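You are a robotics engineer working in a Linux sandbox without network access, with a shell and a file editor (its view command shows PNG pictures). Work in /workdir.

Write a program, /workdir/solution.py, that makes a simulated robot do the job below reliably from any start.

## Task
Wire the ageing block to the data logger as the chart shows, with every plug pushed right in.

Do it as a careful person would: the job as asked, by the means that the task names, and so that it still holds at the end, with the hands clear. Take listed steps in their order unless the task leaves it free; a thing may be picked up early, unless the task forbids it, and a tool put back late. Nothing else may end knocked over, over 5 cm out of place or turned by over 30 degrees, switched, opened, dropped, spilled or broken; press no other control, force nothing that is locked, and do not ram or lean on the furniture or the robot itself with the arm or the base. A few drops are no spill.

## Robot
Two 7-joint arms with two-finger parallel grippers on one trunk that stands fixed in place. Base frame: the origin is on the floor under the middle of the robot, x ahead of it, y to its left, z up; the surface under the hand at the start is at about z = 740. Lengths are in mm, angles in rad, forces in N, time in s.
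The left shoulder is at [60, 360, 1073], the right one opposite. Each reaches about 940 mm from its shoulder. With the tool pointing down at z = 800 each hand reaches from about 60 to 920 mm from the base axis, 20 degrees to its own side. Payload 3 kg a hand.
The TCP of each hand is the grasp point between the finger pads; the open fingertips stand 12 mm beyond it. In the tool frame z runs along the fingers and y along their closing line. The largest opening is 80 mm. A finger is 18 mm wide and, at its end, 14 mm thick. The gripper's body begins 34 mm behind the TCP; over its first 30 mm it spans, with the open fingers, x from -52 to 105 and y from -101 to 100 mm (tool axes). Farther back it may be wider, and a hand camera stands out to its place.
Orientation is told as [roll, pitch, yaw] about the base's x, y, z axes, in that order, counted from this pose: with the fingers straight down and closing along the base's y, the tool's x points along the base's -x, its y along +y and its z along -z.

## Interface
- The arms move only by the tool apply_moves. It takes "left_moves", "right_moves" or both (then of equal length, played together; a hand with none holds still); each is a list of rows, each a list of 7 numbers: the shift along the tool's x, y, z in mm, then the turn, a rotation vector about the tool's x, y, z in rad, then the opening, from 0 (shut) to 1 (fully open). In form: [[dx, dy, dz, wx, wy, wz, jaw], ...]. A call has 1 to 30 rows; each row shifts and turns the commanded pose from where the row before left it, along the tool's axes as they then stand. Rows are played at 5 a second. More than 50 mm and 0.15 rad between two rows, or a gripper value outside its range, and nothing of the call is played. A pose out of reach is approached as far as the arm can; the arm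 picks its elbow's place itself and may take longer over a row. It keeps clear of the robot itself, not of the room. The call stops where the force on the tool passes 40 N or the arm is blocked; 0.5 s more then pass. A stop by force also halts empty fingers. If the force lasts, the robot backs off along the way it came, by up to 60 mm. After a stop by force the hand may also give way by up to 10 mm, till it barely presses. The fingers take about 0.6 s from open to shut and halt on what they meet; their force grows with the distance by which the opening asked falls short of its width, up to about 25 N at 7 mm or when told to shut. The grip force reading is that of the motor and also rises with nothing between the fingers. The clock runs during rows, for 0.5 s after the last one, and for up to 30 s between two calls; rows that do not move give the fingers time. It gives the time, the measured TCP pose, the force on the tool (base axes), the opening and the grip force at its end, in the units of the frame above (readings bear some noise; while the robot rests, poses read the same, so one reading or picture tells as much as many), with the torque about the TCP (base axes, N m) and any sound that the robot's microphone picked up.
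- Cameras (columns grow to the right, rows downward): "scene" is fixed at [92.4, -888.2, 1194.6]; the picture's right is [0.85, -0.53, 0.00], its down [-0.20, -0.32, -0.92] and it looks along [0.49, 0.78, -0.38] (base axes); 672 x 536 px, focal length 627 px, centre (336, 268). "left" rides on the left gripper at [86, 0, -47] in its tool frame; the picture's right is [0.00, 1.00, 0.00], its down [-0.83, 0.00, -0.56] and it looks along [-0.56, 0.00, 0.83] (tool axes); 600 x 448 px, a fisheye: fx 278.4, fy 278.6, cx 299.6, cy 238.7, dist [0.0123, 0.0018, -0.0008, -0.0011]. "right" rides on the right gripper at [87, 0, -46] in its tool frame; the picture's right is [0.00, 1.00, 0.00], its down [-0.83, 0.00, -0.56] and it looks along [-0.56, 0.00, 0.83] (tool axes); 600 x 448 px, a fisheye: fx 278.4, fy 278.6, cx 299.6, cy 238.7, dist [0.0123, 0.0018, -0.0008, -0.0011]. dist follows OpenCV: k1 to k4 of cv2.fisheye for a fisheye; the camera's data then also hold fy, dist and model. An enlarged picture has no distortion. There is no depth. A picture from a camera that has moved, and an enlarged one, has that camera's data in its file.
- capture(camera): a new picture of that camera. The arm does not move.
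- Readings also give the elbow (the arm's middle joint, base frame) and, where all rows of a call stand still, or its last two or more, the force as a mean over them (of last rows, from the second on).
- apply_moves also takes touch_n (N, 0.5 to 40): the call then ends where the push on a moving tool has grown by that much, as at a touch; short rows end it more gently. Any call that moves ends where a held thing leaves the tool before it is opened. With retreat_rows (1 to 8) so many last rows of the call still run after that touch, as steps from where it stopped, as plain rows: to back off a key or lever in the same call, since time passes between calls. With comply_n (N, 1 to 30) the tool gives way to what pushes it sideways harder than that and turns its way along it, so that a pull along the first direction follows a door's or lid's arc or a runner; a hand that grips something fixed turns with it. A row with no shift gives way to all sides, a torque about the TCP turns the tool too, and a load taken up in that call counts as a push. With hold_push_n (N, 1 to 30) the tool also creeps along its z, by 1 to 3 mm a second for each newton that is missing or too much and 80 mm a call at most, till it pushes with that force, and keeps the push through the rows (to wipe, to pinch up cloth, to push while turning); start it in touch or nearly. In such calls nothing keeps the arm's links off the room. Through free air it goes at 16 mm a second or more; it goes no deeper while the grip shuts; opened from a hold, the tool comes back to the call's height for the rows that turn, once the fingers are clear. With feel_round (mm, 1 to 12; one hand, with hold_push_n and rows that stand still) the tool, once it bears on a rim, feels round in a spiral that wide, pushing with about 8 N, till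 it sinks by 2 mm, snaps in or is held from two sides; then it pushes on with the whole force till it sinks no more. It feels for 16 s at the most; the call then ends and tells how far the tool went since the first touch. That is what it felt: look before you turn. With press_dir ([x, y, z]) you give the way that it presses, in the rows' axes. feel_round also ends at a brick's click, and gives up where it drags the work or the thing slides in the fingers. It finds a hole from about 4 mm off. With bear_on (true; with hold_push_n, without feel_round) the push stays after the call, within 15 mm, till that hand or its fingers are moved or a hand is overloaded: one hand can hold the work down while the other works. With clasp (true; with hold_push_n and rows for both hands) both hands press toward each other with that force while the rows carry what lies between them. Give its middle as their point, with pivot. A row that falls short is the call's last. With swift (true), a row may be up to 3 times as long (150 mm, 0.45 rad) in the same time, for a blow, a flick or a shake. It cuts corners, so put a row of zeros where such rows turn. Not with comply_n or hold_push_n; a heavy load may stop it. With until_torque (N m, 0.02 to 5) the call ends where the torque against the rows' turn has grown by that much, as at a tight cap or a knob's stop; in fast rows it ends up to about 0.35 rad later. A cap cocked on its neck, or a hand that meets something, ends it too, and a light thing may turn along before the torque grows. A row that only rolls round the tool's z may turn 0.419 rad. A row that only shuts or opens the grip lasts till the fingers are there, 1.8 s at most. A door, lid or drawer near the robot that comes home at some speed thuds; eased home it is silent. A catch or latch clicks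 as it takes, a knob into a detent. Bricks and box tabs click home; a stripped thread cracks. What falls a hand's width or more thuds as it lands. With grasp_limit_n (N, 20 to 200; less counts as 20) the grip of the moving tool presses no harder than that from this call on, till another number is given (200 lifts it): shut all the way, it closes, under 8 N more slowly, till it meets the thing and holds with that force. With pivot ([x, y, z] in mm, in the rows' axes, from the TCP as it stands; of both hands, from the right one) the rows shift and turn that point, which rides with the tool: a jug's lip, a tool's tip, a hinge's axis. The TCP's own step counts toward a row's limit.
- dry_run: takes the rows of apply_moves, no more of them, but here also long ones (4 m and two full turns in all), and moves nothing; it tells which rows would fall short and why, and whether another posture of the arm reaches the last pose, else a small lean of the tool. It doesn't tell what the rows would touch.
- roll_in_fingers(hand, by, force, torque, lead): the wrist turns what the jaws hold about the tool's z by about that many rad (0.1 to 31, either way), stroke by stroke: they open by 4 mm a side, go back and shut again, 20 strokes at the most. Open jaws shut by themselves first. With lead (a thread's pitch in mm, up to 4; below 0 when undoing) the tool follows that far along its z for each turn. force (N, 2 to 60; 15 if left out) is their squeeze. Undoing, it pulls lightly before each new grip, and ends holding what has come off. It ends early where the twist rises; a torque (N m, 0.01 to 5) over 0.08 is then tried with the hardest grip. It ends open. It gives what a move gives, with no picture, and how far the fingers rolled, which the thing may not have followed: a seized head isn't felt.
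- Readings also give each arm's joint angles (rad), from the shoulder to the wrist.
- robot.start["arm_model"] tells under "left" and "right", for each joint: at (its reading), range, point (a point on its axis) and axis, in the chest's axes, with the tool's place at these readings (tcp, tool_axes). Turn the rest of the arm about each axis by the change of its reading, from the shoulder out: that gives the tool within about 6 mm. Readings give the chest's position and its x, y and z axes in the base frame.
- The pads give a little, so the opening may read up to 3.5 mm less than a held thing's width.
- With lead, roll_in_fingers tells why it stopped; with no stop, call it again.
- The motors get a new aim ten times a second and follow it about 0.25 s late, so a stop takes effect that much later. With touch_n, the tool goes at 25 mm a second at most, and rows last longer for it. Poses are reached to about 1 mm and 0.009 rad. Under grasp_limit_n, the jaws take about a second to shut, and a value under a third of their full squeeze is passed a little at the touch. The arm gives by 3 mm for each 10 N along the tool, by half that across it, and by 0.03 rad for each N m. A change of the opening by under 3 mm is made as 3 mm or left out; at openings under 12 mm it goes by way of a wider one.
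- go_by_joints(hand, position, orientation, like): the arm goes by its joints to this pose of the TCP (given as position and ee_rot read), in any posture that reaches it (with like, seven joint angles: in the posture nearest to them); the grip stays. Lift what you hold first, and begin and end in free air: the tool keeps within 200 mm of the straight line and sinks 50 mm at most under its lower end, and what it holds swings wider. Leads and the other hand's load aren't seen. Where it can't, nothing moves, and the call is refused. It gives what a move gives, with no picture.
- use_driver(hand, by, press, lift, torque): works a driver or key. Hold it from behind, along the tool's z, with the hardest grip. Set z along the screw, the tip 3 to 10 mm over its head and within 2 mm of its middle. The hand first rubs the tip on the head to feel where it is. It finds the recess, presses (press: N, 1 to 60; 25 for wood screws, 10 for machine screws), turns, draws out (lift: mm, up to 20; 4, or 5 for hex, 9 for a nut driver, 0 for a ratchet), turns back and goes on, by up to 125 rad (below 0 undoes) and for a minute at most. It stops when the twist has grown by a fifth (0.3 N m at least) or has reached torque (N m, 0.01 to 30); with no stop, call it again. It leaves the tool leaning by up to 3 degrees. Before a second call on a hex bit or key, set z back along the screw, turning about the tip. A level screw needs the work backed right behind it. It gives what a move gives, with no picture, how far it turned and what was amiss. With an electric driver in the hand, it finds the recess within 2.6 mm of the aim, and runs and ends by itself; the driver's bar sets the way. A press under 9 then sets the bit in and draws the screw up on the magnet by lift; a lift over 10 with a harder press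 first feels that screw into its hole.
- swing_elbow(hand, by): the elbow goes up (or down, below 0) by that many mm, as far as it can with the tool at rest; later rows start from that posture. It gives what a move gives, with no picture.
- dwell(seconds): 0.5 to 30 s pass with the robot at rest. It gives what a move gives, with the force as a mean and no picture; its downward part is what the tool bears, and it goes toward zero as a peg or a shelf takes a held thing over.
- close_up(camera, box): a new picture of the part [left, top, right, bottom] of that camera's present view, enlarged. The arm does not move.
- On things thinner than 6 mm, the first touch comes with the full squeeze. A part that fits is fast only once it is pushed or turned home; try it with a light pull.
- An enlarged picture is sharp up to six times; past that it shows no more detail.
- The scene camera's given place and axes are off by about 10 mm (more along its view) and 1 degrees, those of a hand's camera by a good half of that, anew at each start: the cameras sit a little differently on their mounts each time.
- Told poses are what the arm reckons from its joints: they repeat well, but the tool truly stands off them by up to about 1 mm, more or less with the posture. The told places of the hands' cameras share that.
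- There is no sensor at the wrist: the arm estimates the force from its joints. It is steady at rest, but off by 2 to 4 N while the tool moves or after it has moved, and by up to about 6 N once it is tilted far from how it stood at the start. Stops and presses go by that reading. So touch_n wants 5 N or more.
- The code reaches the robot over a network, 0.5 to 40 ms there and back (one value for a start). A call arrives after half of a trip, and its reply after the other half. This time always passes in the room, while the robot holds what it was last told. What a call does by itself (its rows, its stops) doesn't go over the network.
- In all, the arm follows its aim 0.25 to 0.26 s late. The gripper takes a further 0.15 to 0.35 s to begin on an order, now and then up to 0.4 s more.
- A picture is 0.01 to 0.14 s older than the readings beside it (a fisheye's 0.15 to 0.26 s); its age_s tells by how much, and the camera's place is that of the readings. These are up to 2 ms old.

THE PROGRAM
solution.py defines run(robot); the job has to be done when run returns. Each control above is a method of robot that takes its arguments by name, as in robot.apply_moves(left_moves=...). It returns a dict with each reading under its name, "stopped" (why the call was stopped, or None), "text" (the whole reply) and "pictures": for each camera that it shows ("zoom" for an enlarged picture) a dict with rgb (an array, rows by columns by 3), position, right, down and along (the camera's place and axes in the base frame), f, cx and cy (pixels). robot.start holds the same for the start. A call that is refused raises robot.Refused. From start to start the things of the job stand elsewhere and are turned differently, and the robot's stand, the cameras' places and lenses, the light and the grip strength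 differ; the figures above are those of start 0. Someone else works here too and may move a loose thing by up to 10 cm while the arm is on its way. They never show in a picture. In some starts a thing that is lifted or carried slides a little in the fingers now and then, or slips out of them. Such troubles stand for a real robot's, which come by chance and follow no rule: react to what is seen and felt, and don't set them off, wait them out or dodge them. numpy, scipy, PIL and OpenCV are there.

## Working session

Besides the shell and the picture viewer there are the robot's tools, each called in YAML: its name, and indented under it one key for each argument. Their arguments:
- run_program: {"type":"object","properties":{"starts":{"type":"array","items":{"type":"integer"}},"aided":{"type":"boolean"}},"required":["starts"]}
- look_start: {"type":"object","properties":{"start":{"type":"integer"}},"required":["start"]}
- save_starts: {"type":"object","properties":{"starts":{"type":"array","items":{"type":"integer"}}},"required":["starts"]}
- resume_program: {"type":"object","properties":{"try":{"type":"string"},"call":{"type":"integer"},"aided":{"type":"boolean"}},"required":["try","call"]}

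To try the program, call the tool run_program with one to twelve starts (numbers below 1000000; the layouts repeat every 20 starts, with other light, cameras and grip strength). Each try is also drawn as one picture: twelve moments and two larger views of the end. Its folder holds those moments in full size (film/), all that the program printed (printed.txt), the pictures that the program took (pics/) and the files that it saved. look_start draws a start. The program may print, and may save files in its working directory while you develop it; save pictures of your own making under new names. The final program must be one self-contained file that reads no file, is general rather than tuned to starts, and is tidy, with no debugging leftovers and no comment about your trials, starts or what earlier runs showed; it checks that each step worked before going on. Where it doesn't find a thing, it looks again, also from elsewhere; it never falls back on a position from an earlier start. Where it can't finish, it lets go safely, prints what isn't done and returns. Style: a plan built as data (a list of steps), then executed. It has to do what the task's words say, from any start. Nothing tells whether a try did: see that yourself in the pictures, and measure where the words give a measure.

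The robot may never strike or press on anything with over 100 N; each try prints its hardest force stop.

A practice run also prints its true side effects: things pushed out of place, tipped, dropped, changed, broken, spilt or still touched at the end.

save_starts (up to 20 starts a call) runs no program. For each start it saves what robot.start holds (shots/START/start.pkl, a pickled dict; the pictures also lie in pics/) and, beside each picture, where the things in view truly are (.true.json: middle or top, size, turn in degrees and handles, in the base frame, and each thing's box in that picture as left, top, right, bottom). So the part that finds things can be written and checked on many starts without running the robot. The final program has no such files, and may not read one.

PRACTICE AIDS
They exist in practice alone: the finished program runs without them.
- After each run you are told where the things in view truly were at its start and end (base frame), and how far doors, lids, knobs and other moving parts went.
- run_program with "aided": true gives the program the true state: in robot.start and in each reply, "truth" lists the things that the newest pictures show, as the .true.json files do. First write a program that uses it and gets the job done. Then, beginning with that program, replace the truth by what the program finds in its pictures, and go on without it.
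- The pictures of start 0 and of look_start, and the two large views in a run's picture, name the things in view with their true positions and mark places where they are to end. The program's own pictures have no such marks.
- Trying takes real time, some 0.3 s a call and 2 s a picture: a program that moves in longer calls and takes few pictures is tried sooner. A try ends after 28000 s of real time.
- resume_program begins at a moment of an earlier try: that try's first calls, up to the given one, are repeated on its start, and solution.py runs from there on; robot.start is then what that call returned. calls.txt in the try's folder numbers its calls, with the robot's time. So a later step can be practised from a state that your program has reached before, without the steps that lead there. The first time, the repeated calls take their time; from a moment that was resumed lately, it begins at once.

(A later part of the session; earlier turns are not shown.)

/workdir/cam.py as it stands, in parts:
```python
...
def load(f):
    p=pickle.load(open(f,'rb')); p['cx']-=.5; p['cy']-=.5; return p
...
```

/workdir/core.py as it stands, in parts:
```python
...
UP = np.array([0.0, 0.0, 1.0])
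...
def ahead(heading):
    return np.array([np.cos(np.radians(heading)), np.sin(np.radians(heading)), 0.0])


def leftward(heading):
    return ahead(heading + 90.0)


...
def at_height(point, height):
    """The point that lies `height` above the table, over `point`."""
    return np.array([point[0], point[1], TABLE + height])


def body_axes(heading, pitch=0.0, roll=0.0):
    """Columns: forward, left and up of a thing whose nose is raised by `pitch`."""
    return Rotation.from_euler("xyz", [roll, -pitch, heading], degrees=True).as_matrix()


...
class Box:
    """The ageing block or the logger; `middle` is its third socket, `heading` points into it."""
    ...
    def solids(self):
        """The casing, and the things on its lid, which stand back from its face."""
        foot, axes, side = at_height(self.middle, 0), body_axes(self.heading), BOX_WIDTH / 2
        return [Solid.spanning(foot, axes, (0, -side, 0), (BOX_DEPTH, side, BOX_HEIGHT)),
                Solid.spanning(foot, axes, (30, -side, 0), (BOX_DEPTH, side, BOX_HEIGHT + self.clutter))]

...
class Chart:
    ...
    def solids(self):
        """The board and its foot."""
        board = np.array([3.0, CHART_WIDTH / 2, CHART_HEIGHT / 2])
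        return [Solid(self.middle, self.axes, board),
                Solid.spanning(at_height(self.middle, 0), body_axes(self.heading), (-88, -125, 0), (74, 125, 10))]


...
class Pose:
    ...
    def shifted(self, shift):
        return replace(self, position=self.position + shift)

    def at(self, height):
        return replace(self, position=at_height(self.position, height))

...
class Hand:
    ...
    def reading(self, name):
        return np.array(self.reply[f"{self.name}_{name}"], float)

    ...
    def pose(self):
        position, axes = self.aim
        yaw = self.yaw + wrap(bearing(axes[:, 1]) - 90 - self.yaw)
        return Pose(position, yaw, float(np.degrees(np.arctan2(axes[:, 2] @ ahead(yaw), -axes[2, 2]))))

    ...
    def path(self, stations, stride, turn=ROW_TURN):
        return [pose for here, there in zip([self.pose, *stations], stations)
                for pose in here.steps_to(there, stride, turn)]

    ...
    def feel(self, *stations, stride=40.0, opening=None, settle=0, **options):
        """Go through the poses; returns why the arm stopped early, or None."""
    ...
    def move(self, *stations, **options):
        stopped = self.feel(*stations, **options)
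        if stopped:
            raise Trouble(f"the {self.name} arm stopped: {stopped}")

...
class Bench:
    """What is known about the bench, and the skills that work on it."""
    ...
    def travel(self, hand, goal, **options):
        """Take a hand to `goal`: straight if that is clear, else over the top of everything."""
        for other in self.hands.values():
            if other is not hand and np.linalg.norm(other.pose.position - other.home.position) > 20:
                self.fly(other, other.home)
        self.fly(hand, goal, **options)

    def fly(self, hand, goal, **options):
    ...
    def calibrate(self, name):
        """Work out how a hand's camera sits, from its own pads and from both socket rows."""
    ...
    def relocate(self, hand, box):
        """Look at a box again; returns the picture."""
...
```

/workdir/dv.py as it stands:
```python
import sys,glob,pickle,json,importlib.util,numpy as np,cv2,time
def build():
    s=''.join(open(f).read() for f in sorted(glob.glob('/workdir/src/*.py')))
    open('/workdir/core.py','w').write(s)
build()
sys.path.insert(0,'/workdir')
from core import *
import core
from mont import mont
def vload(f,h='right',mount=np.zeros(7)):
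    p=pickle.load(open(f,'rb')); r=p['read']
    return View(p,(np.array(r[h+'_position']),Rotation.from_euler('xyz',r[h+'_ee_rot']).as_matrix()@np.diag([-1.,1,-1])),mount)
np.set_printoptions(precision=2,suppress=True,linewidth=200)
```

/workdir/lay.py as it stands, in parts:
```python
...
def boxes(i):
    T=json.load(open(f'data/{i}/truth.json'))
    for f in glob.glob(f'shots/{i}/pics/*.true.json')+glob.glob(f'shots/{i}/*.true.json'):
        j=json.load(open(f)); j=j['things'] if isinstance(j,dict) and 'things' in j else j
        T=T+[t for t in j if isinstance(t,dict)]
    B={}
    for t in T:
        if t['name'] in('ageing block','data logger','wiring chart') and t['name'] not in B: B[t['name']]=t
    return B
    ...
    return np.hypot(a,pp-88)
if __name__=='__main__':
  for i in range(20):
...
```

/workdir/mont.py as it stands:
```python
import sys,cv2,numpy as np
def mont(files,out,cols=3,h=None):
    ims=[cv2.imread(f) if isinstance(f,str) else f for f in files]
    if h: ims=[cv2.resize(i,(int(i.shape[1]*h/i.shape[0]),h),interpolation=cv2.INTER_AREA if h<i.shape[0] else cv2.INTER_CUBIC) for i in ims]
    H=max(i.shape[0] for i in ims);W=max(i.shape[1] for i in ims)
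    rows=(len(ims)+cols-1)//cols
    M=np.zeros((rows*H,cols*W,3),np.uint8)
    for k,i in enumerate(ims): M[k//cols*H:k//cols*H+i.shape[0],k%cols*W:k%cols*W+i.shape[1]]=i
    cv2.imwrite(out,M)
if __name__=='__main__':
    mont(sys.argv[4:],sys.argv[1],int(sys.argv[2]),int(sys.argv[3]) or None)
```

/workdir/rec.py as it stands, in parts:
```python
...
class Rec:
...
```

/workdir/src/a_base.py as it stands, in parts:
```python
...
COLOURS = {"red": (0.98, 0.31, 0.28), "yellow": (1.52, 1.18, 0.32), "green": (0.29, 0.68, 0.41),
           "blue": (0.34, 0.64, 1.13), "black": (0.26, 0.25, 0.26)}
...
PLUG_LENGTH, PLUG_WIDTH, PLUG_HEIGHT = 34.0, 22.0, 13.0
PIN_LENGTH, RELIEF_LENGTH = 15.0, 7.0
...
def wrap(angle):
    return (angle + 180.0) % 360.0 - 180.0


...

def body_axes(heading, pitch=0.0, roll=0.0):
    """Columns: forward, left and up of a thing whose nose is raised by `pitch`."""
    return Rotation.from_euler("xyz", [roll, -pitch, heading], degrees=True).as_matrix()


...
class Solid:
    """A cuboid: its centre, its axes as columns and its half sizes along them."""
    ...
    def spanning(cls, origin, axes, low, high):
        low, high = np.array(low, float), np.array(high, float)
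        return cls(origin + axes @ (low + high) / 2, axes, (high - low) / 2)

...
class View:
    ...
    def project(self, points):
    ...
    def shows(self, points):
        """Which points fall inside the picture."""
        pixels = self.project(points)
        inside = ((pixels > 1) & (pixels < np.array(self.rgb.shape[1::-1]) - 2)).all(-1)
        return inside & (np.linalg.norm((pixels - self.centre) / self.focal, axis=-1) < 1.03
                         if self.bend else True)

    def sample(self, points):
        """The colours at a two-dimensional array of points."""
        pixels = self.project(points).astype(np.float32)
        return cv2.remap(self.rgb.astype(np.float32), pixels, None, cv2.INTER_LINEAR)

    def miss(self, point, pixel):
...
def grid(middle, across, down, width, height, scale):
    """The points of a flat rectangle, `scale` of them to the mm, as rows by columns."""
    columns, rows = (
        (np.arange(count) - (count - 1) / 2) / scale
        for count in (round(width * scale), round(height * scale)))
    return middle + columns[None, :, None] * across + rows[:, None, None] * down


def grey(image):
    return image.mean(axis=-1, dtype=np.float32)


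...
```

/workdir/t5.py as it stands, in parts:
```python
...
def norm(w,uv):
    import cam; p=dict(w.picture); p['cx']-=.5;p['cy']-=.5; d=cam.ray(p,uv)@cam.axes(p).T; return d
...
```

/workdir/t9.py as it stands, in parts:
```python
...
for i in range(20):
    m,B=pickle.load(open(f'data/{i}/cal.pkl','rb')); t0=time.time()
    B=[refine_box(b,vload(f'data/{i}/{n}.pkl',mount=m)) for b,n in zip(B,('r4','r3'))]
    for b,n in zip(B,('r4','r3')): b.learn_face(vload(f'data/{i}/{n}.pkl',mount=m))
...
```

run_program:
  starts: [15]
  aided: true

```text
start 15: the program ran to its end; ended at 164 s after 107 calls; force stops 4, the hardest at 40 N; side effects: none; picture: runs/018_start15/film.png
truly, at the start (base frame, mm): red lead middle [463.0, -378.0, 741.0]; red plug middle [593.0, -324.0, 746.0], turned -77.0 degrees; red plug middle [604.0, -372.0, 746.0], turned -77.0 degrees; yellow lead middle [658.0, 250.0, 742.0]; yellow plug middle [782.0, 306.0, 746.0], turned -67.0 degrees; yellow plug middle [801.0, 260.0, 746.0], turned -67.0 degrees; green lead middle [440.0, -90.0, 740.0]; green plug middle [532.0, -197.0, 746.0], turned -149.0 degrees; green plug middle [489.0, -222.0, 746.0], turned -149.0 degrees; blue lead middle [477.0, 100.0, 742.0]; blue plug middle [582.0, 194.0, 746.0], turned -59.0 degrees; blue plug middle [609.0, 152.0, 746.0], turned -59.0 degrees; black lead middle [718.0, -494.0, 742.0]; black plug middle [814.0, -390.0, 746.0], turned -53.0 degrees; black plug middle [844.0, -430.0, 746.0], turned -53.0 degrees; ageing block middle [762.0, 47.0, 800.0], turned -77.0 degrees
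truly, at the end (base frame, mm): red lead middle [463.0, -378.0, 741.0]; red plug middle [593.0, -324.0, 746.0], turned -77.0 degrees; red plug middle [604.0, -372.0, 746.0], turned -77.0 degrees; yellow lead middle [658.0, 250.0, 742.0]; yellow plug middle [782.0, 306.0, 746.0], turned -67.0 degrees; yellow plug middle [801.0, 260.0, 746.0], turned -67.0 degrees; green lead middle [440.0, -90.0, 740.0]; green plug middle [532.0, -197.0, 746.0], turned -149.0 degrees; green plug middle [489.0, -222.0, 746.0], turned -149.0 degrees; blue lead middle [477.0, 100.0, 742.0]; blue plug middle [582.0, 194.0, 746.0], turned -59.0 degrees; blue plug middle [609.0, 152.0, 746.0], turned -59.0 degrees; black lead middle [718.0, -494.0, 742.0]; black plug middle [814.0, -390.0, 746.0], turned -53.0 degrees; black plug middle [844.0, -430.0, 746.0], turned -53.0 degrees; data logger middle [714.0, -177.0, 790.0], turned -83.0 degrees
shank 0 {} STOP [-2.7  0.   0. ] [4.9 1.9 0. ] -3.0
shank 0 {} ok [-17.7   4.5  10.2] [7.8 1.5 0. ] -4.5
hook 0 {} ok [13.6  3.2  5.3] [-7.2  2.4  0. ] 4.4
hook 0 {} ok [13.   5.5  3.7] [-7.8  2.4  0. ] 4.3
tip 0.25 {} STOP [-1.9 -1.3  1.2] [6.3 1.4 0. ] -3.6
tip 0 {'comply_n': 4} ok [-15.5   5.8   4.2] [7.9 0.5 0. ] -4.3
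hook 0 {} ok [14.2  5.2  4.3] [-6.8  1.   0. ] 3.9
hook 0 {} ok [13.7  4.6  4.9] [-6.9  2.9  0. ] 3.9
shank 0 {} ok [-19.2   2.4  12.1] [7.8 2.2 0. ] -4.4
shank 0 {} ok [-23.8   2.7  13.2] [6.8 1.8 0. ] -4.0
hook 0 {} ok [14.4  2.9  4.7] [-7.5  1.3  0. ] 3.9
hook 0 {} ok [14.3  5.1  3.4] [-8.1  0.1  0. ] 3.8
tip 0.25 {} STOP [0.  0.2 0.8] [-0.4  0.5  0. ] 0.0
tip 0 {'comply_n': 4} STOP [-1.2  0.3  2.1] [ 3.7 -0.6  0. ] -2.0
hook 0 {} ok [15.1  7.1  5. ] [-8.2 -0.7  0. ] 3.6
hook 0 {} ok [14.6  4.7  4.4] [-8.8 -1.1  0. ] 3.3
```

```bash
cd /workdir && cat > solution.py <<'E'
import sys; sys.path.insert(0,'/workdir')
from rec import *
from core import *
np.set_printoptions(precision=1,suppress=True)
def run(robot):
    r=Rec(robot); b=Bench(r); h=b.hands['right']; b.fly(b.hands['left'],b.hands['left'].home)
    b.calibrate('right')
    def stroke(kind,length=18,rise=0,lean=0,H=92,**o):
        lg=b.logger; n=ahead(lg.heading); e=leftward(lg.heading)
        if kind=='hook': p=Pose(at_height(lg.middle+e*75+n*(120+17),92),lg.heading,12); d=-n
        if kind=='shank': p=Pose(at_height(lg.middle+e*80-n*17,H),lg.heading,lean); d=n
        b.travel(h,p.shifted(-d*10).at(150),opening=0); h.move(p.shifted(-d*10),p,stride=20)
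        s=h.feel(p.shifted(d*6),p.shifted(d*6+(d+UP*rise)*length),**{'stride':4,**o}); F=h.reading('force')
        h.move(h.pose.shifted(-d*20),h.pose.shifted(-d*20).at(150),stride=20)
        b.relocate(h,b.logger); print(kind,lean,H,rise,o,'STOP' if s else 'ok',F,(b.logger.centre-lg.centre)@body_axes(lg.heading),round(b.logger.heading-lg.heading,1))
    for k in range(3):
        stroke('shank',lean=-3,H=88); stroke('shank',lean=-12,rise=.3,H=88); stroke('hook',40)
        stroke('shank',lean=3,H=78); stroke('shank',lean=-3,H=88,rise=.15,comply_n=3);  stroke('hook',40)
E
```

```text
(no output)
```

run_program:
  starts: [15]
  aided: true

```text
start 15: the program ran to its end; ended at 199 s after 119 calls; force stops 3, the hardest at 40 N; side effects: none; picture: runs/019_start15/film.png
truly, at the start (base frame, mm): red lead middle [463.0, -378.0, 741.0]; red plug middle [593.0, -324.0, 746.0], turned -77.0 degrees; red plug middle [604.0, -372.0, 746.0], turned -77.0 degrees; yellow lead middle [658.0, 250.0, 742.0]; yellow plug middle [782.0, 306.0, 746.0], turned -67.0 degrees; yellow plug middle [801.0, 260.0, 746.0], turned -67.0 degrees; green lead middle [440.0, -90.0, 740.0]; green plug middle [532.0, -197.0, 746.0], turned -149.0 degrees; green plug middle [489.0, -222.0, 746.0], turned -149.0 degrees; blue lead middle [477.0, 100.0, 742.0]; blue plug middle [582.0, 194.0, 746.0], turned -59.0 degrees; blue plug middle [609.0, 152.0, 746.0], turned -59.0 degrees; black lead middle [718.0, -494.0, 742.0]; black plug middle [814.0, -390.0, 746.0], turned -53.0 degrees; black plug middle [844.0, -430.0, 746.0], turned -53.0 degrees; ageing block middle [762.0, 47.0, 800.0], turned -77.0 degrees
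truly, at the end (base frame, mm): red lead middle [463.0, -378.0, 741.0]; red plug middle [593.0, -324.0, 746.0], turned -77.0 degrees; red plug middle [604.0, -372.0, 746.0], turned -77.0 degrees; yellow lead middle [658.0, 250.0, 742.0]; yellow plug middle [782.0, 306.0, 746.0], turned -67.0 degrees; yellow plug middle [801.0, 260.0, 746.0], turned -67.0 degrees; green lead middle [440.0, -90.0, 740.0]; green plug middle [532.0, -197.0, 746.0], turned -149.0 degrees; green plug middle [489.0, -222.0, 746.0], turned -149.0 degrees; blue lead middle [477.0, 100.0, 742.0]; blue plug middle [582.0, 194.0, 746.0], turned -59.0 degrees; blue plug middle [609.0, 152.0, 746.0], turned -59.0 degrees; black lead middle [718.0, -494.0, 742.0]; black plug middle [814.0, -390.0, 746.0], turned -53.0 degrees; black plug middle [844.0, -430.0, 746.0], turned -53.0 degrees; data logger middle [669.0, -177.0, 790.0], turned -85.0 degrees
shank -3 88 0 {} STOP [-2.2 -0.3  0.2] [4.2 1.7 0. ] -2.6
shank -12 88 0.3 {} ok [-17.    3.7   6. ] [8.  3.4 0. ] -4.5
hook 0 92 0 {} ok [14.3  8.5  5. ] [-22.5   0.2   0. ] 10.6
shank 3 78 0 {} ok [-17.8   4.1   5.7] [7.1 2.9 0. ] -4.3
shank -3 88 0.15 {'comply_n': 3} ok [-12.5   3.1   1.3] [7.3 2.5 0. ] -4.6
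hook 0 92 0 {} ok [12.9  8.7  4.4] [-23.2   0.3   0. ] 11.0
shank -3 88 0 {} ok [-17.8   2.1   7.9] [8.  2.5 0. ] -4.7
shank -12 88 0.3 {} ok [-15.8   3.4   5.8] [8.1 3.2 0. ] -5.0
hook 0 92 0 {} ok [17.9  5.   5.6] [-22.4  -3.4   0. ] 8.8
shank 3 78 0 {} STOP [-2.8  0.   2.3] [2.9 1.  0. ] -2.1
shank -3 88 0.15 {'comply_n': 3} ok [-18.2   0.3   4.2] [7.2 1.  0. ] -4.1
hook 0 92 0 {} ok [15.2  2.   3.9] [-24.8  -5.7   0. ] 7.8
shank -3 88 0 {} STOP [-4.9  0.4  1.8] [7.4 2.1 0. ] -4.1
shank -12 88 0.3 {} ok [-16.9   2.9   6.6] [8.4 1.7 0. ] -4.9
hook 0 92 0 {} ok [18.4  1.4  6.5] [-23.8  -4.7   0. ] 6.7
shank 3 78 0 {} ok [-17.7   2.    8.2] [7.1 2.4 0. ] -4.4
shank -3 88 0.15 {'comply_n': 3} ok [-12.4   2.7   3. ] [7.5 2.7 0. ] -4.4
hook 0 92 0 {} ok [9.8 1.1 5.7] [-25.7  -5.4   0. ] 8.2
```

```bash
cd /workdir
python - <<'E'
import cv2
from mont import mont
R='runs/006_start9/'
ims=[]
for n in ['green1_1','black1_1','blue2_1','red1_1','green1_2','black1_2','blue2_2','red1_2']:
    i=cv2.imread(R+n+'.png')[270:448,180:420]; ims.append(cv2.resize(i,None,fx=2,fy=2,interpolation=cv2.INTER_CUBIC))
for n in ['green1_0','black1_0','green1_3','red1_3']:
    i=cv2.imread(R+n+'.png'); ims.append(cv2.resize(i,(480,356),interpolation=cv2.INTER_AREA))
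mont(ims,'v/m.png',4)
E
cat runs/006_start9/printed.txt | cut -c1-260 | head -70
```

```text
go left [ 400  350 1000] -> [400.7, 349.6, 1000.0] [0.002, 0.0, -0.002] F [-0.4, 1.1, 0.2] w 80.1 None t 2.5
go right [ 400 -350 1000] -> [400.0, -349.2, 1000.3] [0.0, 0.0, 0.0] F [1.1, -1.0, 0.6] w 80.1 None t 5.0
go right [ 480 -200  900] -> [480.9, -200.0, 900.4] [-0.005, -0.256, 0.002] F [0.6, -1.3, 0.5] w 80.1 None t 6.6
go right [ 420 -380 1000] -> [418.0, -380.7, 999.0] [0.005, -0.007, 0.003] F [0.1, -0.6, 0.3] w 80.1 None t 8.2
go left [480 150 900] -> [480.5, 150.2, 901.4] [-0.003, -0.258, 0.009] F [2.7, 1.5, 1.0] w 80.1 None t 9.9
go left [ 420  380 1000] -> [420.9, 379.8, 998.2] [-0.003, -0.006, -0.009] F [1.2, 2.2, -0.3] w 80.1 None t 11.7
{'data logger': {'name': 'data logger', 'centre': [736.0, -138.0, 790.0], 'size': [210.0, 120.0, 100.0], 'yaw': -89.0, 'tilt': 0, 'foot_top_z': [740.0, 840.0]}, 'ageing block': {'name': 'ageing block', 'centre': [751.0, 95.0, 800.0], 'size': [210.0, 120.0, 120
green [([618.0, -110.0, 746.0], -178.0, 90), ([568.0, -111.0, 746.0], -178.0, 90)]
go right [ 567.7 -101.   920. ] -> [567.6, -103.3, 920.0] [0.0, -0.344, -1.539] F [2.2, -0.7, -0.7] w 35.7 None t 15.8
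go right [ 567.7 -101.   783. ] -> [567.9, -100.2, 782.9] [0.004, -0.349, -1.541] F [0.7, -0.5, -0.5] w 35.7 None t 17.9
go right [ 567.7 -101.   753. ] -> [567.8, -100.4, 754.4] [0.004, -0.349, -1.534] F [1.3, 0.0, 2.0] w 35.7 None t 19.0
go right [ 567.7 -101.   753. ] -> [569.1, -101.1, 754.4] [-0.004, -0.347, -1.532] F [2.4, 0.0, 6.6] w 21.3 None t 21.2
go right [ 567.7 -101.   773. ] -> [565.6, -101.3, 770.5] [-0.005, -0.354, -1.539] F [1.7, -1.2, -1.7] w 21.3 None t 22.1
go right [ 567.7 -101.   880. ] -> [568.0, -100.7, 880.6] [-0.004, -0.351, -1.531] F [0.9, -0.5, -0.7] w 21.3 None t 23.6
go right [ 600.7 -180.4  880. ] -> [600.3, -180.6, 879.2] [-0.002, -0.354, 0.014] F [1.2, -0.4, -1.5] w 21.3 None t 26.7
go right [ 620.7 -180.   792. ] -> [620.6, -179.3, 791.9] [0.005, -0.353, 0.019] F [-0.6, -0.3, 0.2] w 21.3 None t 28.2
go right [ 630.7 -179.8  792. ] -> [631.3, -180.0, 792.4] [-0.005, -0.347, 0.021] F [0.0, 0.3, 0.2] w 21.3 None t 29.3
[([642.0, -180.0, 785.0], -89.0, 90)] [ 638.71302213 -179.70424364  785.        ]
go right [ 659.7 -179.3  792. ] -> [653.2, -179.4, 792.6] [0.002, -0.344, 0.023] F [-18.0, -1.9, 4.7] w 21.3 None t 33.2
-23.509918785452683
go right [ 649.2 -179.5  792.6] -> [653.2, -179.4, 792.5] [0.002, -0.347, 0.023] F [-8.2, -1.1, 1.8] w 21.3 None t 34.0
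go right [ 653.2 -179.4  792.5] -> [653.2, -179.5, 792.5] [0.002, -0.347, 0.023] F [-0.7, -0.2, 0.2] w 27.3 None t 35.5
go right [ 643.2 -179.6  832.5] -> [644.8, -179.3, 832.8] [0.001, -0.347, 0.016] F [0.0, -0.4, 0.2] w 27.3 None t 36.6
go right [ 603.2 -180.3  922.5] -> [603.1, -180.7, 921.1] [0.007, -0.343, 0.023] F [1.5, 1.3, -0.3] w 27.3 None t 37.7
RESULT green1 [(np.float64(-12.7), [664.0, -179.0, 785.0], -89.0, 90)] [('data logger', [736.0, -138.0, 790.0], -89.0)]
go right [ 420 -380 1000] -> [418.9, -378.2, 999.8] [0.0, -0.009, -0.002] F [0.7, -0.2, -0.1] w 27.3 None t 39.7
green [([640.0, -115.0, 746.0], -93.0, 90)]
go right [ 630.  -114.5  920. ] -> [630.6, -116.3, 918.9] [-0.003, -0.341, -0.054] F [1.0, -0.8, -0.8] w 36.4 None t 41.9
go right [ 630.  -114.5  783. ] -> [630.6, -113.7, 783.4] [0.003, -0.351, -0.056] F [0.1, -0.9, -0.2] w 36.4 None t 43.1
go right [ 630.  -114.5  753. ] -> [630.5, -114.9, 754.6] [0.003, -0.351, -0.056] F [1.1, -0.5, -0.7] w 36.4 stopped in row 4 (right hand): the force on the tool passed its limit at 40 N (the readings are from after the stop); the commanded pose is now the mea
go right [ 630.  -114.5  753. ] -> [630.7, -115.2, 754.6] [0.0, -0.349, -0.052] F [-0.2, 1.6, 0.3] w 30.4 stopped in row 1 (right hand): the force on the tool passed its limit at 40 N (the readings are from after the stop); the commanded pose is now the measur
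go right [ 630.  -114.5  773. ] -> [629.7, -114.0, 773.1] [0.0, -0.349, -0.052] F [0.3, -0.9, -0.4] w 21.3 None t 47.6
go right [ 630.  -114.5  880. ] -> [629.8, -114.7, 879.8] [0.0, -0.347, -0.052] F [0.4, -0.5, 0.5] w 21.3 None t 49.1
go right [615.7  80.8 880. ] -> [616.3, 80.6, 880.7] [0.0, -0.355, 0.103] F [-0.1, -0.6, -1.1] w 21.3 None t 51.2
go right [635.6  82.9 792. ] -> [635.5, 82.5, 791.8] [0.003, -0.344, 0.101] F [-0.8, 0.0, -0.8] w 21.3 None t 52.7
go right [645.6  83.9 792. ] -> [645.3, 84.1, 792.1] [0.0, -0.353, 0.103] F [0.7, -0.1, -0.2] w 21.3 None t 53.8
[([656.0, 85.0, 782.0], -85.0, 90)] [653.53685425  84.7562106  785.        ]
go right [674.4  87.  792. ] -> [655.3, 86.1, 790.5] [-0.01, -0.333, 0.11] F [-0.2, -0.8, -0.8] w 21.3 stopped in row 10 (right hand): the force on the tool passed its limit at 40 N (the readings are from after the stop); the commanded pose is now the measured
-36.10604870982588
go right [651.3  85.7 790.5] -> [651.9, 84.8, 790.5] [-0.01, -0.335, 0.11] F [0.6, 0.2, 0.6] w 21.3 None t 58.0
go right [651.9  84.8 790.5] -> [651.8, 84.9, 790.5] [-0.01, -0.335, 0.11] F [0.6, 0.1, 0.8] w 27.3 None t 59.1
go right [642.   83.8 830.5] -> [641.8, 83.7, 829.8] [-0.01, -0.335, 0.11] F [1.1, -0.1, -0.2] w 27.3 None t 60.2
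go right [602.2  79.6 920.5] -> [602.4, 80.2, 920.6] [-0.009, -0.337, 0.11] F [1.3, -0.3, 0.1] w 27.3 None t 61.3
RESULT green2 [] [('ageing block', [751.0, 95.0, 800.0], -84.0)]
go right [ 420 -380 1000] -> [421.1, -379.5, 1001.6] [-0.004, -0.002, 0.004] F [-1.2, 0.2, 0.5] w 27.3 None t 65.0
black [([597.0, -375.0, 746.0], -92.0, 90), ([595.0, -425.0, 746.0], -92.0, 90)]
go right [ 587.  -374.7  920. ] -> [587.1, -374.7, 919.2] [0.001, -0.345, -0.039] F [0.4, -0.1, -1.3] w 36.0 None t 66.7
go right [ 587.  -374.7  783. ] -> [585.9, -374.9, 783.0] [0.001, -0.347, -0.039] F [0.8, 0.5, 0.6] w 36.0 None t 68.8
go right [ 587.  -374.7  753. ] -> [587.3, -375.4, 757.2] [0.004, -0.351, -0.03] F [-1.0, -1.7, 6.5] w 36.0 None t 70.1
go right [ 587.  -374.7  753. ] -> [588.3, -371.7, 756.2] [0.005, -0.351, -0.035] F [-1.5, 5.9, 15.1] w 21.7 None t 72.3
go right [ 587.  -374.7  773. ] -> [585.6, -377.0, 765.3] [-0.005, -0.348, -0.035] F [0.1, 0.3, -1.2] w 21.7 None t 73.2
go right [ 587.  -374.7  880. ] -> [586.7, -374.3, 880.9] [-0.005, -0.346, -0.035] F [0.9, -1.7, -2.1] w 21.7 None t 74.7
go right [624.1   1.2 880. ] -> [623.6, 1.0, 880.3] [0.0, -0.349, 0.105] F [0.8, -0.5, 0.1] w 21.7 None t 78.5
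go right [644.    3.3 792. ] -> [644.6, 3.7, 792.5] [0.002, -0.349, 0.105] F [0.1, -0.7, -0.4] w 21.7 None t 80.0
go right [653.9   4.4 792. ] -> [653.7, 4.2, 792.0] [0.002, -0.349, 0.105] F [0.4, -0.8, -1.8] w 21.7 None t 80.9
[([662.0, 5.0, 784.0], -85.0, 89)] [661.89913132   5.19445897 785.        ]
go right [682.8   7.4 792. ] -> [667.3, 6.9, 792.8] [0.0, -0.352, 0.07] F [-1.1, -0.6, 0.4] w 21.3 stopped in row 11 (right hand): the force on the tool passed its limit at 40 N (the readings are from after the stop); the commanded pose is now the measured one
-32.4504402562048
go right [663.3   6.5 792.8] -> [663.6, 6.8, 791.5] [-0.002, -0.352, 0.07] F [-0.9, -0.3, 0.0] w 21.3 None t 85.2
go right [663.6   6.8 791.5] -> [663.7, 6.7, 791.9] [-0.002, -0.352, 0.07] F [0.8, 0.4, 0.9] w 27.3 None t 86.3
go right [653.7   5.8 831.5] -> [653.2, 4.9, 832.0] [-0.002, -0.352, 0.07] F [1.8, 0.4, -0.8] w 27.3 None t 87.4
go right [613.9   1.6 921.5] -> [614.1, 1.8, 919.8] [0.0, -0.354, 0.07] F [1.2, 0.0, -1.1] w 27.3 None t 88.5
RESULT black1 [] [('ageing block', [751.0, 95.0, 800.0], -84.0)]
go right [ 420 -380 1000] -> [419.5, -380.0, 1000.4] [0.004, -0.005, 0.0] F [-0.2, 0.3, -0.3] w 27.3 None t 91.1
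black [([668.0, 12.0, 746.0], -44.0, 90), ([567.0, -363.0, 746.0], -170.0, 90)]
go right [661.1   4.8 920. ] -> [661.6, 3.9, 917.4] [0.0, -0.344, 0.797] F [0.2, 0.1, 0.6] w 36.4 None t 94.7
go right [661.1   4.8 783. ] -> [661.4, 7.1, 826.1] [0.0, -0.346, 0.808] F [0.3, 1.8, 2.7] w 36.0 stopped in row 3 (right hand): the force on the tool passed its limit at 40 N (the readings are from after the stop); the commanded pose is now the measured one t
go right [661.1   4.8 753. ] -> [662.5, 8.6, 820.9] [-0.059, -0.349, 0.829] F [2.7, 3.0, 0.4] w 36.4 stopped in row 4 (right hand): the force on the tool passed its limit at 48 N (the readings are from after the stop); the commanded pose is now the measured on
go right [661.1   4.8 753. ] -> [663.4, 9.6, 818.8] [-0.054, -0.361, 0.82] F [-1.2, 4.2, -0.8] w 34.6 stopped in row 2 (right hand): the force on the tool passed its limit at 46 N (the readings are from after the stop); the commanded pose is now the measured o
go right [661.1   4.8 773. ] -> [664.6, 6.9, 809.6] [-0.08, -0.349, 0.826] F [1.6, -0.4, 0.2] w 9.1 stopped in row 5 (right hand): the force on the tool passed its limit at 55 N (the readings are from after the stop); the commanded pose is now the measured one
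```

View /workdir/v/m.png

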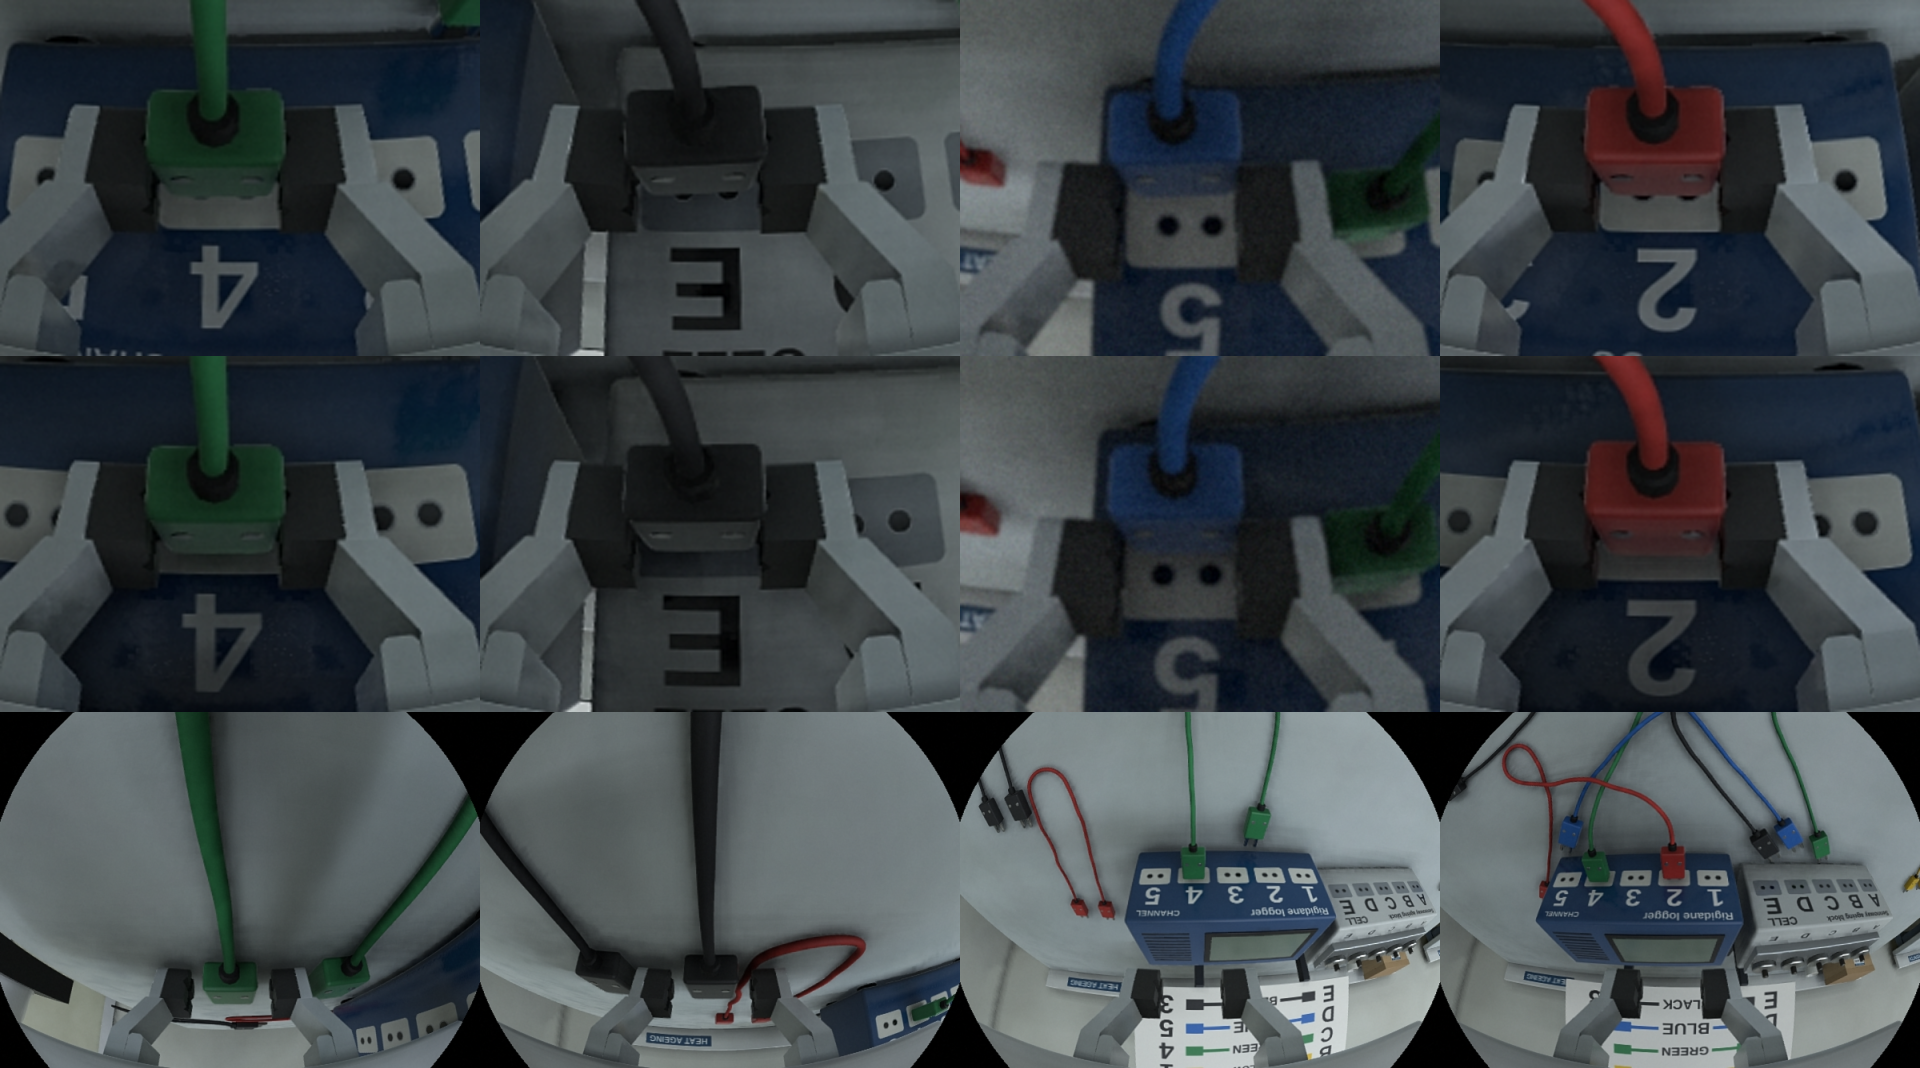

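```bash
cd /workdir && cat > src/d_leads.py <<'E'
# ---------------------------------------------------------------- plugs and cords

PLUG_HALF = np.array([PLUG_LENGTH, PLUG_WIDTH, PLUG_HEIGHT]) / 2
PLUG_ROUNDING = 1.2

# Points along a cuboid's twelve edges, as (edge direction, the two faces that meet, share of the way).
EDGE_WAYS, EDGE_SIDES, EDGE_SHARES = map(np.array, zip(*[
    (np.eye(3)[axis], np.insert(sides, axis, 0.0), share)
    for axis, count in enumerate((8, 8, 3)) for sides in product((-1.0, 1.0), repeat=2)
    for share in (np.arange(count) + 0.5) / count * 2 - 1]))


@dataclass
class Plug:
    """`centre` is the middle of the body; the pins point along `heading`."""
    colour: str
    centre: np.ndarray
    heading: float
    pitch: float = 0.0

    @property
    def axes(self):
        return body_axes(self.heading, self.pitch)

    def point(self, forward):
        return self.centre + forward * self.axes[:, 0]

    def solid(self):
        front, back = PLUG_LENGTH / 2 + PIN_LENGTH, PLUG_LENGTH / 2 + RELIEF_LENGTH
        return Solid.spanning(self.centre, self.axes, (-back, *-PLUG_HALF[1:]), (front, *PLUG_HALF[1:]))


def likeness(shades, colour):
    """From 0 to 1: how much each pixel, given as a share of the table's, looks like a lead's colour."""
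    level = grey(shades)
    tint = shades - level[..., None]
    if colour == "black":
        strength = np.linalg.norm(tint, axis=-1) / (level + 0.1)
        return np.clip(-np.log(level + 1e-3) / np.log(4.0), 0, 1) * np.clip(1.3 - 3.0 * strength, 0, 1)
    wanted = np.array(COLOURS[colour], np.float32) - np.mean(COLOURS[colour], dtype=np.float32)
    along = tint @ wanted / (wanted @ wanted)
    astray = np.linalg.norm(tint - along[..., None] * wanted, axis=-1) / np.linalg.norm(wanted)
    return np.clip(1.25 * (along - 1.5 * np.maximum(astray - 0.2 * along, 0)), 0, 1)


def outline_contrast(view, image, centres, axes, step):
    """For many places of a plug's body: how much `image` falls off across its outline."""
    inner = PLUG_HALF - PLUG_ROUNDING
    points = (EDGE_SIDES + EDGE_SHARES[:, None] * EDGE_WAYS) * inner
    rays = points - np.einsum("nji,nj->ni", axes, view.position - centres)[:, None]
    outward = np.cross(EDGE_WAYS, rays)
    breadth = np.linalg.norm(outward, axis=-1, keepdims=True) + 1e-9
    outward *= np.sign((outward * EDGE_SIDES).sum(axis=-1, keepdims=True)) / breadth
    on_outline = (rays * EDGE_SIDES + EDGE_WAYS).prod(axis=-1) < 0
    weights = on_outline * breadth[..., 0] * (EDGE_WAYS @ (inner / [8, 8, 3]))
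    inside, outside = (
        view.sample(centres[:, None] + (points + (PLUG_ROUNDING + off) * outward) @ axes.transpose(0, 2, 1), image)
        for off in (-step, step))
    return ((inside - outside) * weights).sum(axis=1) / weights.sum(axis=1)


def fit_plug(view, image, guess, spread, stiffness=0.01):
    """(plug, contrast): the place near `guess` whose outline fits a likeness image best.

    `spread` tells how far off the guess may be: forward, left, up, in heading and in pitch.
    """
    spread, random = np.array(spread, float), np.random.default_rng(0)
    tries = random.uniform(-1.5, 1.5, (1500, 5))
    for step in (2.5, 2.0, 1.5, 1.0, 0.8, 0.7, 0.7):
        changes = tries * spread
        centres = guess.centre + changes[:, :3] @ guess.axes.T
        angles = changes[:, 3:] + [guess.heading, guess.pitch]
        contrast = outline_contrast(view, image, centres, body_axes(*angles.T), step)
        order = np.argsort(stiffness * (tries[:, spread > 0] ** 2).sum(axis=1) - contrast)
        best = tries[order[:25]]
        tries = np.r_[best, np.tile(best, (15, 1)) + 0.6 * (random.permutation(best, axis=0)[random.integers(25, size=375)]
                                                            - best[random.integers(25, size=375)])]
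    first = order[0]
    return Plug(guess.colour, centres[first], wrap(angles[first, 0]), angles[first, 1]), float(contrast[first])


def disc(diameter):
    return cv2.getStructuringElement(cv2.MORPH_ELLIPSE, (diameter, diameter))


class TableMap:
    """The table as one picture shows it, laid out flat at a pixel to the mm."""

    def __init__(self, view, shade, solids, reach):
        self.view = view
        self.points = grid(at_height(view.position, 3.0), np.array([1, 0, 0]), np.array([0, 1, 0]), *[2 * reach] * 2, 1)
        self.shades = view.rgb.astype(np.float32) / shade
        self.flat = view.sample(self.points, self.shades)
        seen = view.shows(self.points) & (view.sample(self.points, view.covered(solids)) == 0)
        level = grey(self.flat)
        lit = cv2.blur(cv2.morphologyEx(level, cv2.MORPH_CLOSE, np.ones((45, 45))), (15, 15))
        tinted = np.linalg.norm(cv2.blur(self.flat - level[..., None], (3, 3)), axis=-1) > 0.11
        plain = seen & ~tinted & (level > 0.42) & (level < 1.5) & (level > 0.6 * lit)
        self.top = seen & self.table_top(plain)
        self.bare = self.top & plain

    @staticmethod
    def table_top(plain):
        """The hull of the largest plain area, with the cords on it bridged."""
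        solid = cv2.morphologyEx(cv2.morphologyEx(np.uint8(plain), cv2.MORPH_CLOSE, disc(11)), cv2.MORPH_OPEN, disc(41))
        outlines, _ = cv2.findContours(solid, cv2.RETR_EXTERNAL, cv2.CHAIN_APPROX_SIMPLE)
        top = np.zeros(plain.shape, np.uint8)
        if outlines:
            cv2.fillConvexPoly(top, cv2.convexHull(max(outlines, key=cv2.contourArea)), 1)
        return top > 0

    def at(self, layer, points):
        """A layer's values under some points; zero off the map."""
        pixels = np.round(np.asarray(points)[..., 1::-1] - self.points[0, 0, 1::-1]).astype(int)
        inside = ((pixels >= 0) & (pixels < len(layer))).all(axis=-1)
        return layer[tuple(np.moveaxis(np.clip(pixels, 0, len(layer) - 1), -1, 0))] * inside

    def plugs(self, colour):
        """The plugs of one colour that lie in view."""
        image = likeness(self.shades, colour)
        patch = np.uint8((likeness(self.flat, colour) > 0.5) & self.top)
        depth = cv2.distanceTransform(cv2.morphologyEx(patch, cv2.MORPH_CLOSE, disc(5)), cv2.DIST_L2, 5)
        found = []
        for _ in range(6):
            _, deepest, _, (column, row) = cv2.minMaxLoc(depth)
            if deepest < 6:
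                break
            guess = Plug(colour, at_height(self.points[row, column], PLUG_HEIGHT / 2), 0.0)
            plug, contrast = fit_plug(self.view, image, guess, (9, 9, 0, 62, 0), stiffness=0.0)
            ends = [self.tail(image, replace(plug, heading=plug.heading + turn)) for turn in (0, 180)]
            if contrast > 0.15 and max(ends) > 0.5:
                found.append(replace(plug, heading=wrap(plug.heading + 180 * np.argmax(ends))))
                found[-1].info = (round(contrast, 2), np.round(ends, 2), round(deepest, 1))
            depth[np.linalg.norm((self.points - guess.centre)[..., :2], axis=-1) < 15] = 0
            depth[(np.abs((self.points - plug.centre) @ plug.axes[:, :2]) < PLUG_HALF[:2] + 3).all(axis=-1)] = 0
        return found

    def tail(self, image, plug):
        """How clearly the dark sleeve and then the cord leave the plug's back."""
        forward, left, _ = plug.axes.T
        sleeve = self.view.sample(grid(plug.point(-21.5), forward, left, 3, 3, 1), grey(self.shades)).mean()
        cord = self.view.sample(grid(plug.point(-32), forward, left, 12, 9, 1), image).max(axis=0).mean()
        return (cord + np.clip(1.3 - 1.5 * sleeve, 0, 1)) / 2


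E
python - <<'E'
import re
s=open('/workdir/src/a_base.py').read()
s=s.replace('''    return Rotation.from_euler("xyz", [roll, -pitch, heading], degrees=True).as_matrix()''','''    angles = np.stack(np.broadcast_arrays(heading, -np.asarray(pitch)), axis=-1)
    return Rotation.from_euler("ZY", angles, degrees=True).as_matrix()''').replace('def body_axes(heading, pitch=0.0, roll=0.0):','def body_axes(heading, pitch=0.0):')
s=s.replace('''    def sample(self, points):
        """The colours at a two-dimensional array of points."""
        pixels = self.project(points).astype(np.float32)
        return cv2.remap(self.rgb.astype(np.float32), pixels, None, cv2.INTER_LINEAR)
''','''    def sample(self, points, image=None):
        """The picture, or an image made from it, at a two-dimensional array of points."""
        image = self.rgb if image is None else image
        return cv2.remap(image.astype(np.float32), self.project(points).astype(np.float32), None, cv2.INTER_LINEAR)

    def covered(self, solids):
        """An image that is 1 where the cuboids stand."""
        image, shares = np.zeros(self.rgb.shape[:2], np.uint8), np.linspace(0, 1, 7)[:, None, None, None]
        for solid in solids:
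            corners = solid.corners(2.0)
            points = shares * corners[:, None] + (1 - shares) * corners
            if ((points - self.position) @ self.axes[2]).min() > 0:
                cv2.fillConvexPoly(image, cv2.convexHull(np.int32(self.project(points).reshape(-1, 2))), 1)
        return image
''')
open('/workdir/src/a_base.py','w').write(s)
E
cat > t10.py <<'E'
from dv import *
import lay
def known(i):
    B=lay.boxes(i); out=[]
    for n,c in(('ageing block',21),('data logger',0)):
        t=B[n]; h=t['yaw']+90; out.append(Box(n,'ABCDE',(0,0,0),c,np.array([*t['centre'][:2],785.])-60*ahead(h),h))
    return out
def truth(i):
    T=json.load(open(f'data/{i}/truth.json'))
    return [t for t in T if t['name'].endswith('plug')]
if __name__=='__main__':
  for i in map(int,sys.argv[1:]):
    mount=pickle.load(open(f'data/{i}/cal.pkl','rb'))[0]; bx=known(i); ims=[]
    for n in('r0','r3','r4'):
        v=vload(f'data/{i}/{n}.pkl','right',mount)
        P=grid(at_height(v.position+[60,0,0],0),np.array([1,0,0]),np.array([0,1,0]),160,300,.2)
        shade=np.median(v.sample(P),axis=(0,1)).astype(np.float32)
        t=time.time()
        pos,ax=v.tool; fingers=[Solid.spanning(pos,ax,(-11,s*38,-37),(11,s*68,12)) for s in(-1,1)]
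        for f in fingers: f.half=abs(f.half)
        m=TableMap(v,shade,[s for b in bx for s in b.solids()]+fingers,420); t1=time.time()-t
        im=np.uint8(np.clip(m.flat*150,0,255))[...,::-1].copy(); im[~m.top]//=3; im[m.bare]=im[m.bare]//2+100
        T=truth(i); out=[]
        for c in COLOURS:
            for p in m.plugs(c):
                q=p.point(4); tt=min([t for t in T if t['name'].startswith(c)] or [dict(centre=[0,0],yaw=0)],key=lambda t:np.hypot(*(q[:2]-t['centre'][:2])))
                e=(q[:2]-tt['centre'][:2])@p.axes[:2,:2]
                out.append(f"{c[:3]} {e[0]:.1f},{e[1]:.1f},{wrap(p.heading-tt['yaw']-90):.0f}d c{p.info[0]} {p.info[1]} r{np.hypot(*(q-v.position)[:2]):.0f}")
                a,b=[np.int32(x[:2]-m.points[0,0,:2]) for x in(p.centre,p.point(45))]
                cv2.arrowedLine(im,tuple(map(int,a)),tuple(map(int,b)),(255,0,255),2)
        print(i,n,shade,f'{t1:.1f} {time.time()-t:.1f}s',' | '.join(out)); ims.append(np.rot90(im)[:,:][...].copy())
    mont(ims,f'v/map{i}.png',3,600)
E
python t10.py 0 9 15; python mont.py v/m.png 1 560 v/map0.png v/map9.png v/map15.png
```

```text
0 r0 [129.91 134.62 126.97] 0.3 1.5s red 1.8,0.4,2d c0.27 [0.88 0.23] r234 | red 1.1,1.7,3d c0.24 [0.83 0.22] r246 | gre -1.5,0.6,-0d c0.27 [0.45 0.58] r273 | gre -0.1,0.3,2d c0.27 [0.44 0.55] r276 | gre 0.1,0.3,2d c0.27 [0.43 0.55] r275 | gre -1.3,0.7,1d c0.26 [0.44 0.56] r273 | bla 0.9,-0.8,-2d c0.27 [0.96 0.42] r284 | bla 1.5,-0.4,-2d c0.27 [0.99 0.4 ] r245
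0 r3 [120.38 125.38 117.28] 0.2 1.9s red 1.7,-0.1,-1d c0.28 [0.85 0.33] r316 | red 0.7,0.5,-2d c0.25 [0.94 0.38] r292 | red 6.6,0.3,7d c0.15 [0.13 0.93] r297 | red 4.9,-0.2,0d c0.23 [0.9  0.18] r319 | gre -1.2,1.0,-2d c0.43 [0.33 0.86] r158 | gre -0.5,0.9,-1d c0.43 [0.39 0.87] r125 | bla 0.9,-1.7,3d c0.23 [0.65 0.3 ] r422 | bla 1.6,-1.5,6d c0.2 [0.62 0.23] r373 | bla 1.5,-1.6,7d c0.2 [0.58 0.22] r373 | bla 0.9,-1.7,3d c0.23 [0.65 0.3 ] r422 | bla 0.9,-1.6,3d c0.23 [0.66 0.29] r421 | bla 0.9,-2.7,-5d c0.23 [0.94 0.38] r423
0 r4 [129.14 134.23 126.56] 0.3 2.8s yel 0.5,1.8,-1d c0.25 [0.74 0.18] r359 | yel -0.2,1.0,1d c0.28 [0.81 0.07] r311 | yel 4.0,1.9,1d c0.17 [0.73 0.13] r313 | gre -1.1,0.8,-1d c0.31 [0.3  0.87] r290 | gre -0.8,0.7,1d c0.3 [0.27 0.87] r247 | gre 4.4,1.1,2d c0.2 [0.77 0.16] r293 | gre -1.0,0.8,-1d c0.31 [0.3  0.87] r290 | gre 6.0,0.9,3d c0.18 [0.74 0.15] r251 | gre -0.7,1.1,4d c0.3 [0.3  0.87] r247 | blu 0.7,0.9,0d c0.3 [0.86 0.01] r256 | blu 0.7,0.3,1d c0.33 [0.89 0.09] r213 | blu 0.6,1.3,-1d c0.3 [0.83 0.01] r256 | blu 0.4,0.4,0d c0.33 [0.88 0.09] r213 | blu 0.9,0.6,-2d c0.32 [0.87 0.08] r214
9 r0 [102.01 111.65 112.51] 0.3 1.6s red 1.2,0.2,3d c0.19 [0.81 0.28] r413 | red 0.9,-0.2,1d c0.2 [0.73 0.29] r404 | gre -0.6,0.5,0d c0.28 [0.65 0.41] r347 | gre 1.5,0.3,-1d c0.29 [0.63 0.37] r315 | gre -0.4,0.6,-2d c0.27 [0.49 0.76] r316 | gre -4.0,1.4,-1d c0.22 [0.5  0.69] r350 | bla -0.1,-1.5,-1d c0.35 [1.   0.29] r206 | bla 0.0,-1.3,1d c0.34 [0.96 0.3 ] r202
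9 r3 [111.   121.21 122.07] 0.2 1.9s gre -0.6,0.7,2d c0.44 [0.85 0.46] r248 | gre 0.5,0.7,-1d c0.47 [0.85 0.46] r199 | gre -0.4,1.2,2d c0.42 [0.45 0.82] r248 | gre 0.5,0.7,-1d c0.47 [0.85 0.46] r199 | gre -1.0,1.0,2d c0.43 [0.45 0.83] r248 | gre 0.5,1.0,-0d c0.46 [0.85 0.46] r200 | bla -0.6,0.0,-3d c0.4 [1.   0.59] r330 | bla -0.7,0.3,-5d c0.37 [1.   0.62] r295 | bla -0.5,-0.0,-3d c0.4 [1.   0.58] r330 | bla -0.6,0.3,-5d c0.37 [1.   0.62] r295 | bla 94.7,187.6,90d c0.24 [0.91 0.75] r106 | bla 132.6,182.4,93d c0.23 [0.67 0.94] r78
9 r4 [110.   120.   121.61] 0.3 2.0s yel -0.7,-0.2,4d c0.2 [0.81 0.28] r450 | yel 0.1,-0.4,4d c0.21 [0.76 0.28] r427 | gre -0.2,0.8,4d c0.35 [0.29 0.87] r320 | gre 0.1,0.6,1d c0.38 [0.94 0.24] r285 | gre 1.5,1.4,5d c0.3 [0.87 0.26] r321 | gre 1.3,1.4,1d c0.34 [0.93 0.19] r286 | gre 0.8,1.5,3d c0.33 [0.26 0.86] r321 | blu -0.6,-1.1,2d c0.3 [0.87 0.14] r301 | blu -0.5,-0.2,3d c0.3 [0.89 0.14] r279
15 r0 [134.16 141.12 133.79] 0.3 1.1s red -0.3,-0.9,-0d c0.3 [0.89 0.17] r213 | red 0.2,0.1,0d c0.32 [0.83 0.16] r210 | gre 0.3,-0.1,-1d c0.31 [0.84 0.39] r231 | gre 0.8,0.2,-0d c0.31 [0.82 0.39] r186 | bla -0.3,-1.5,-8d c0.27 [0.86 0.51] r424
15 r3 [89.19 96.32 85.75] 0.3 0.6s gre 0.8,0.4,0d c0.53 [0.93 0.19] r122
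15 r4 [107.26 112.85 111.  ] 0.2 1.2s gre -1.0,1.0,-1d c0.43 [0.88 0.34] r335 | gre -0.7,1.5,-2d c0.37 [0.96 0.35] r341 | blu -1.7,-0.5,-2d c0.36 [0.9  0.06] r238 | blu -0.5,-0.6,-1d c0.43 [0.88 0.03] r226 | blu -0.8,-0.4,2d c0.34 [0.94 0.03] r239 | blu -0.4,-0.5,-1d c0.43 [0.88 0.03] r227
```

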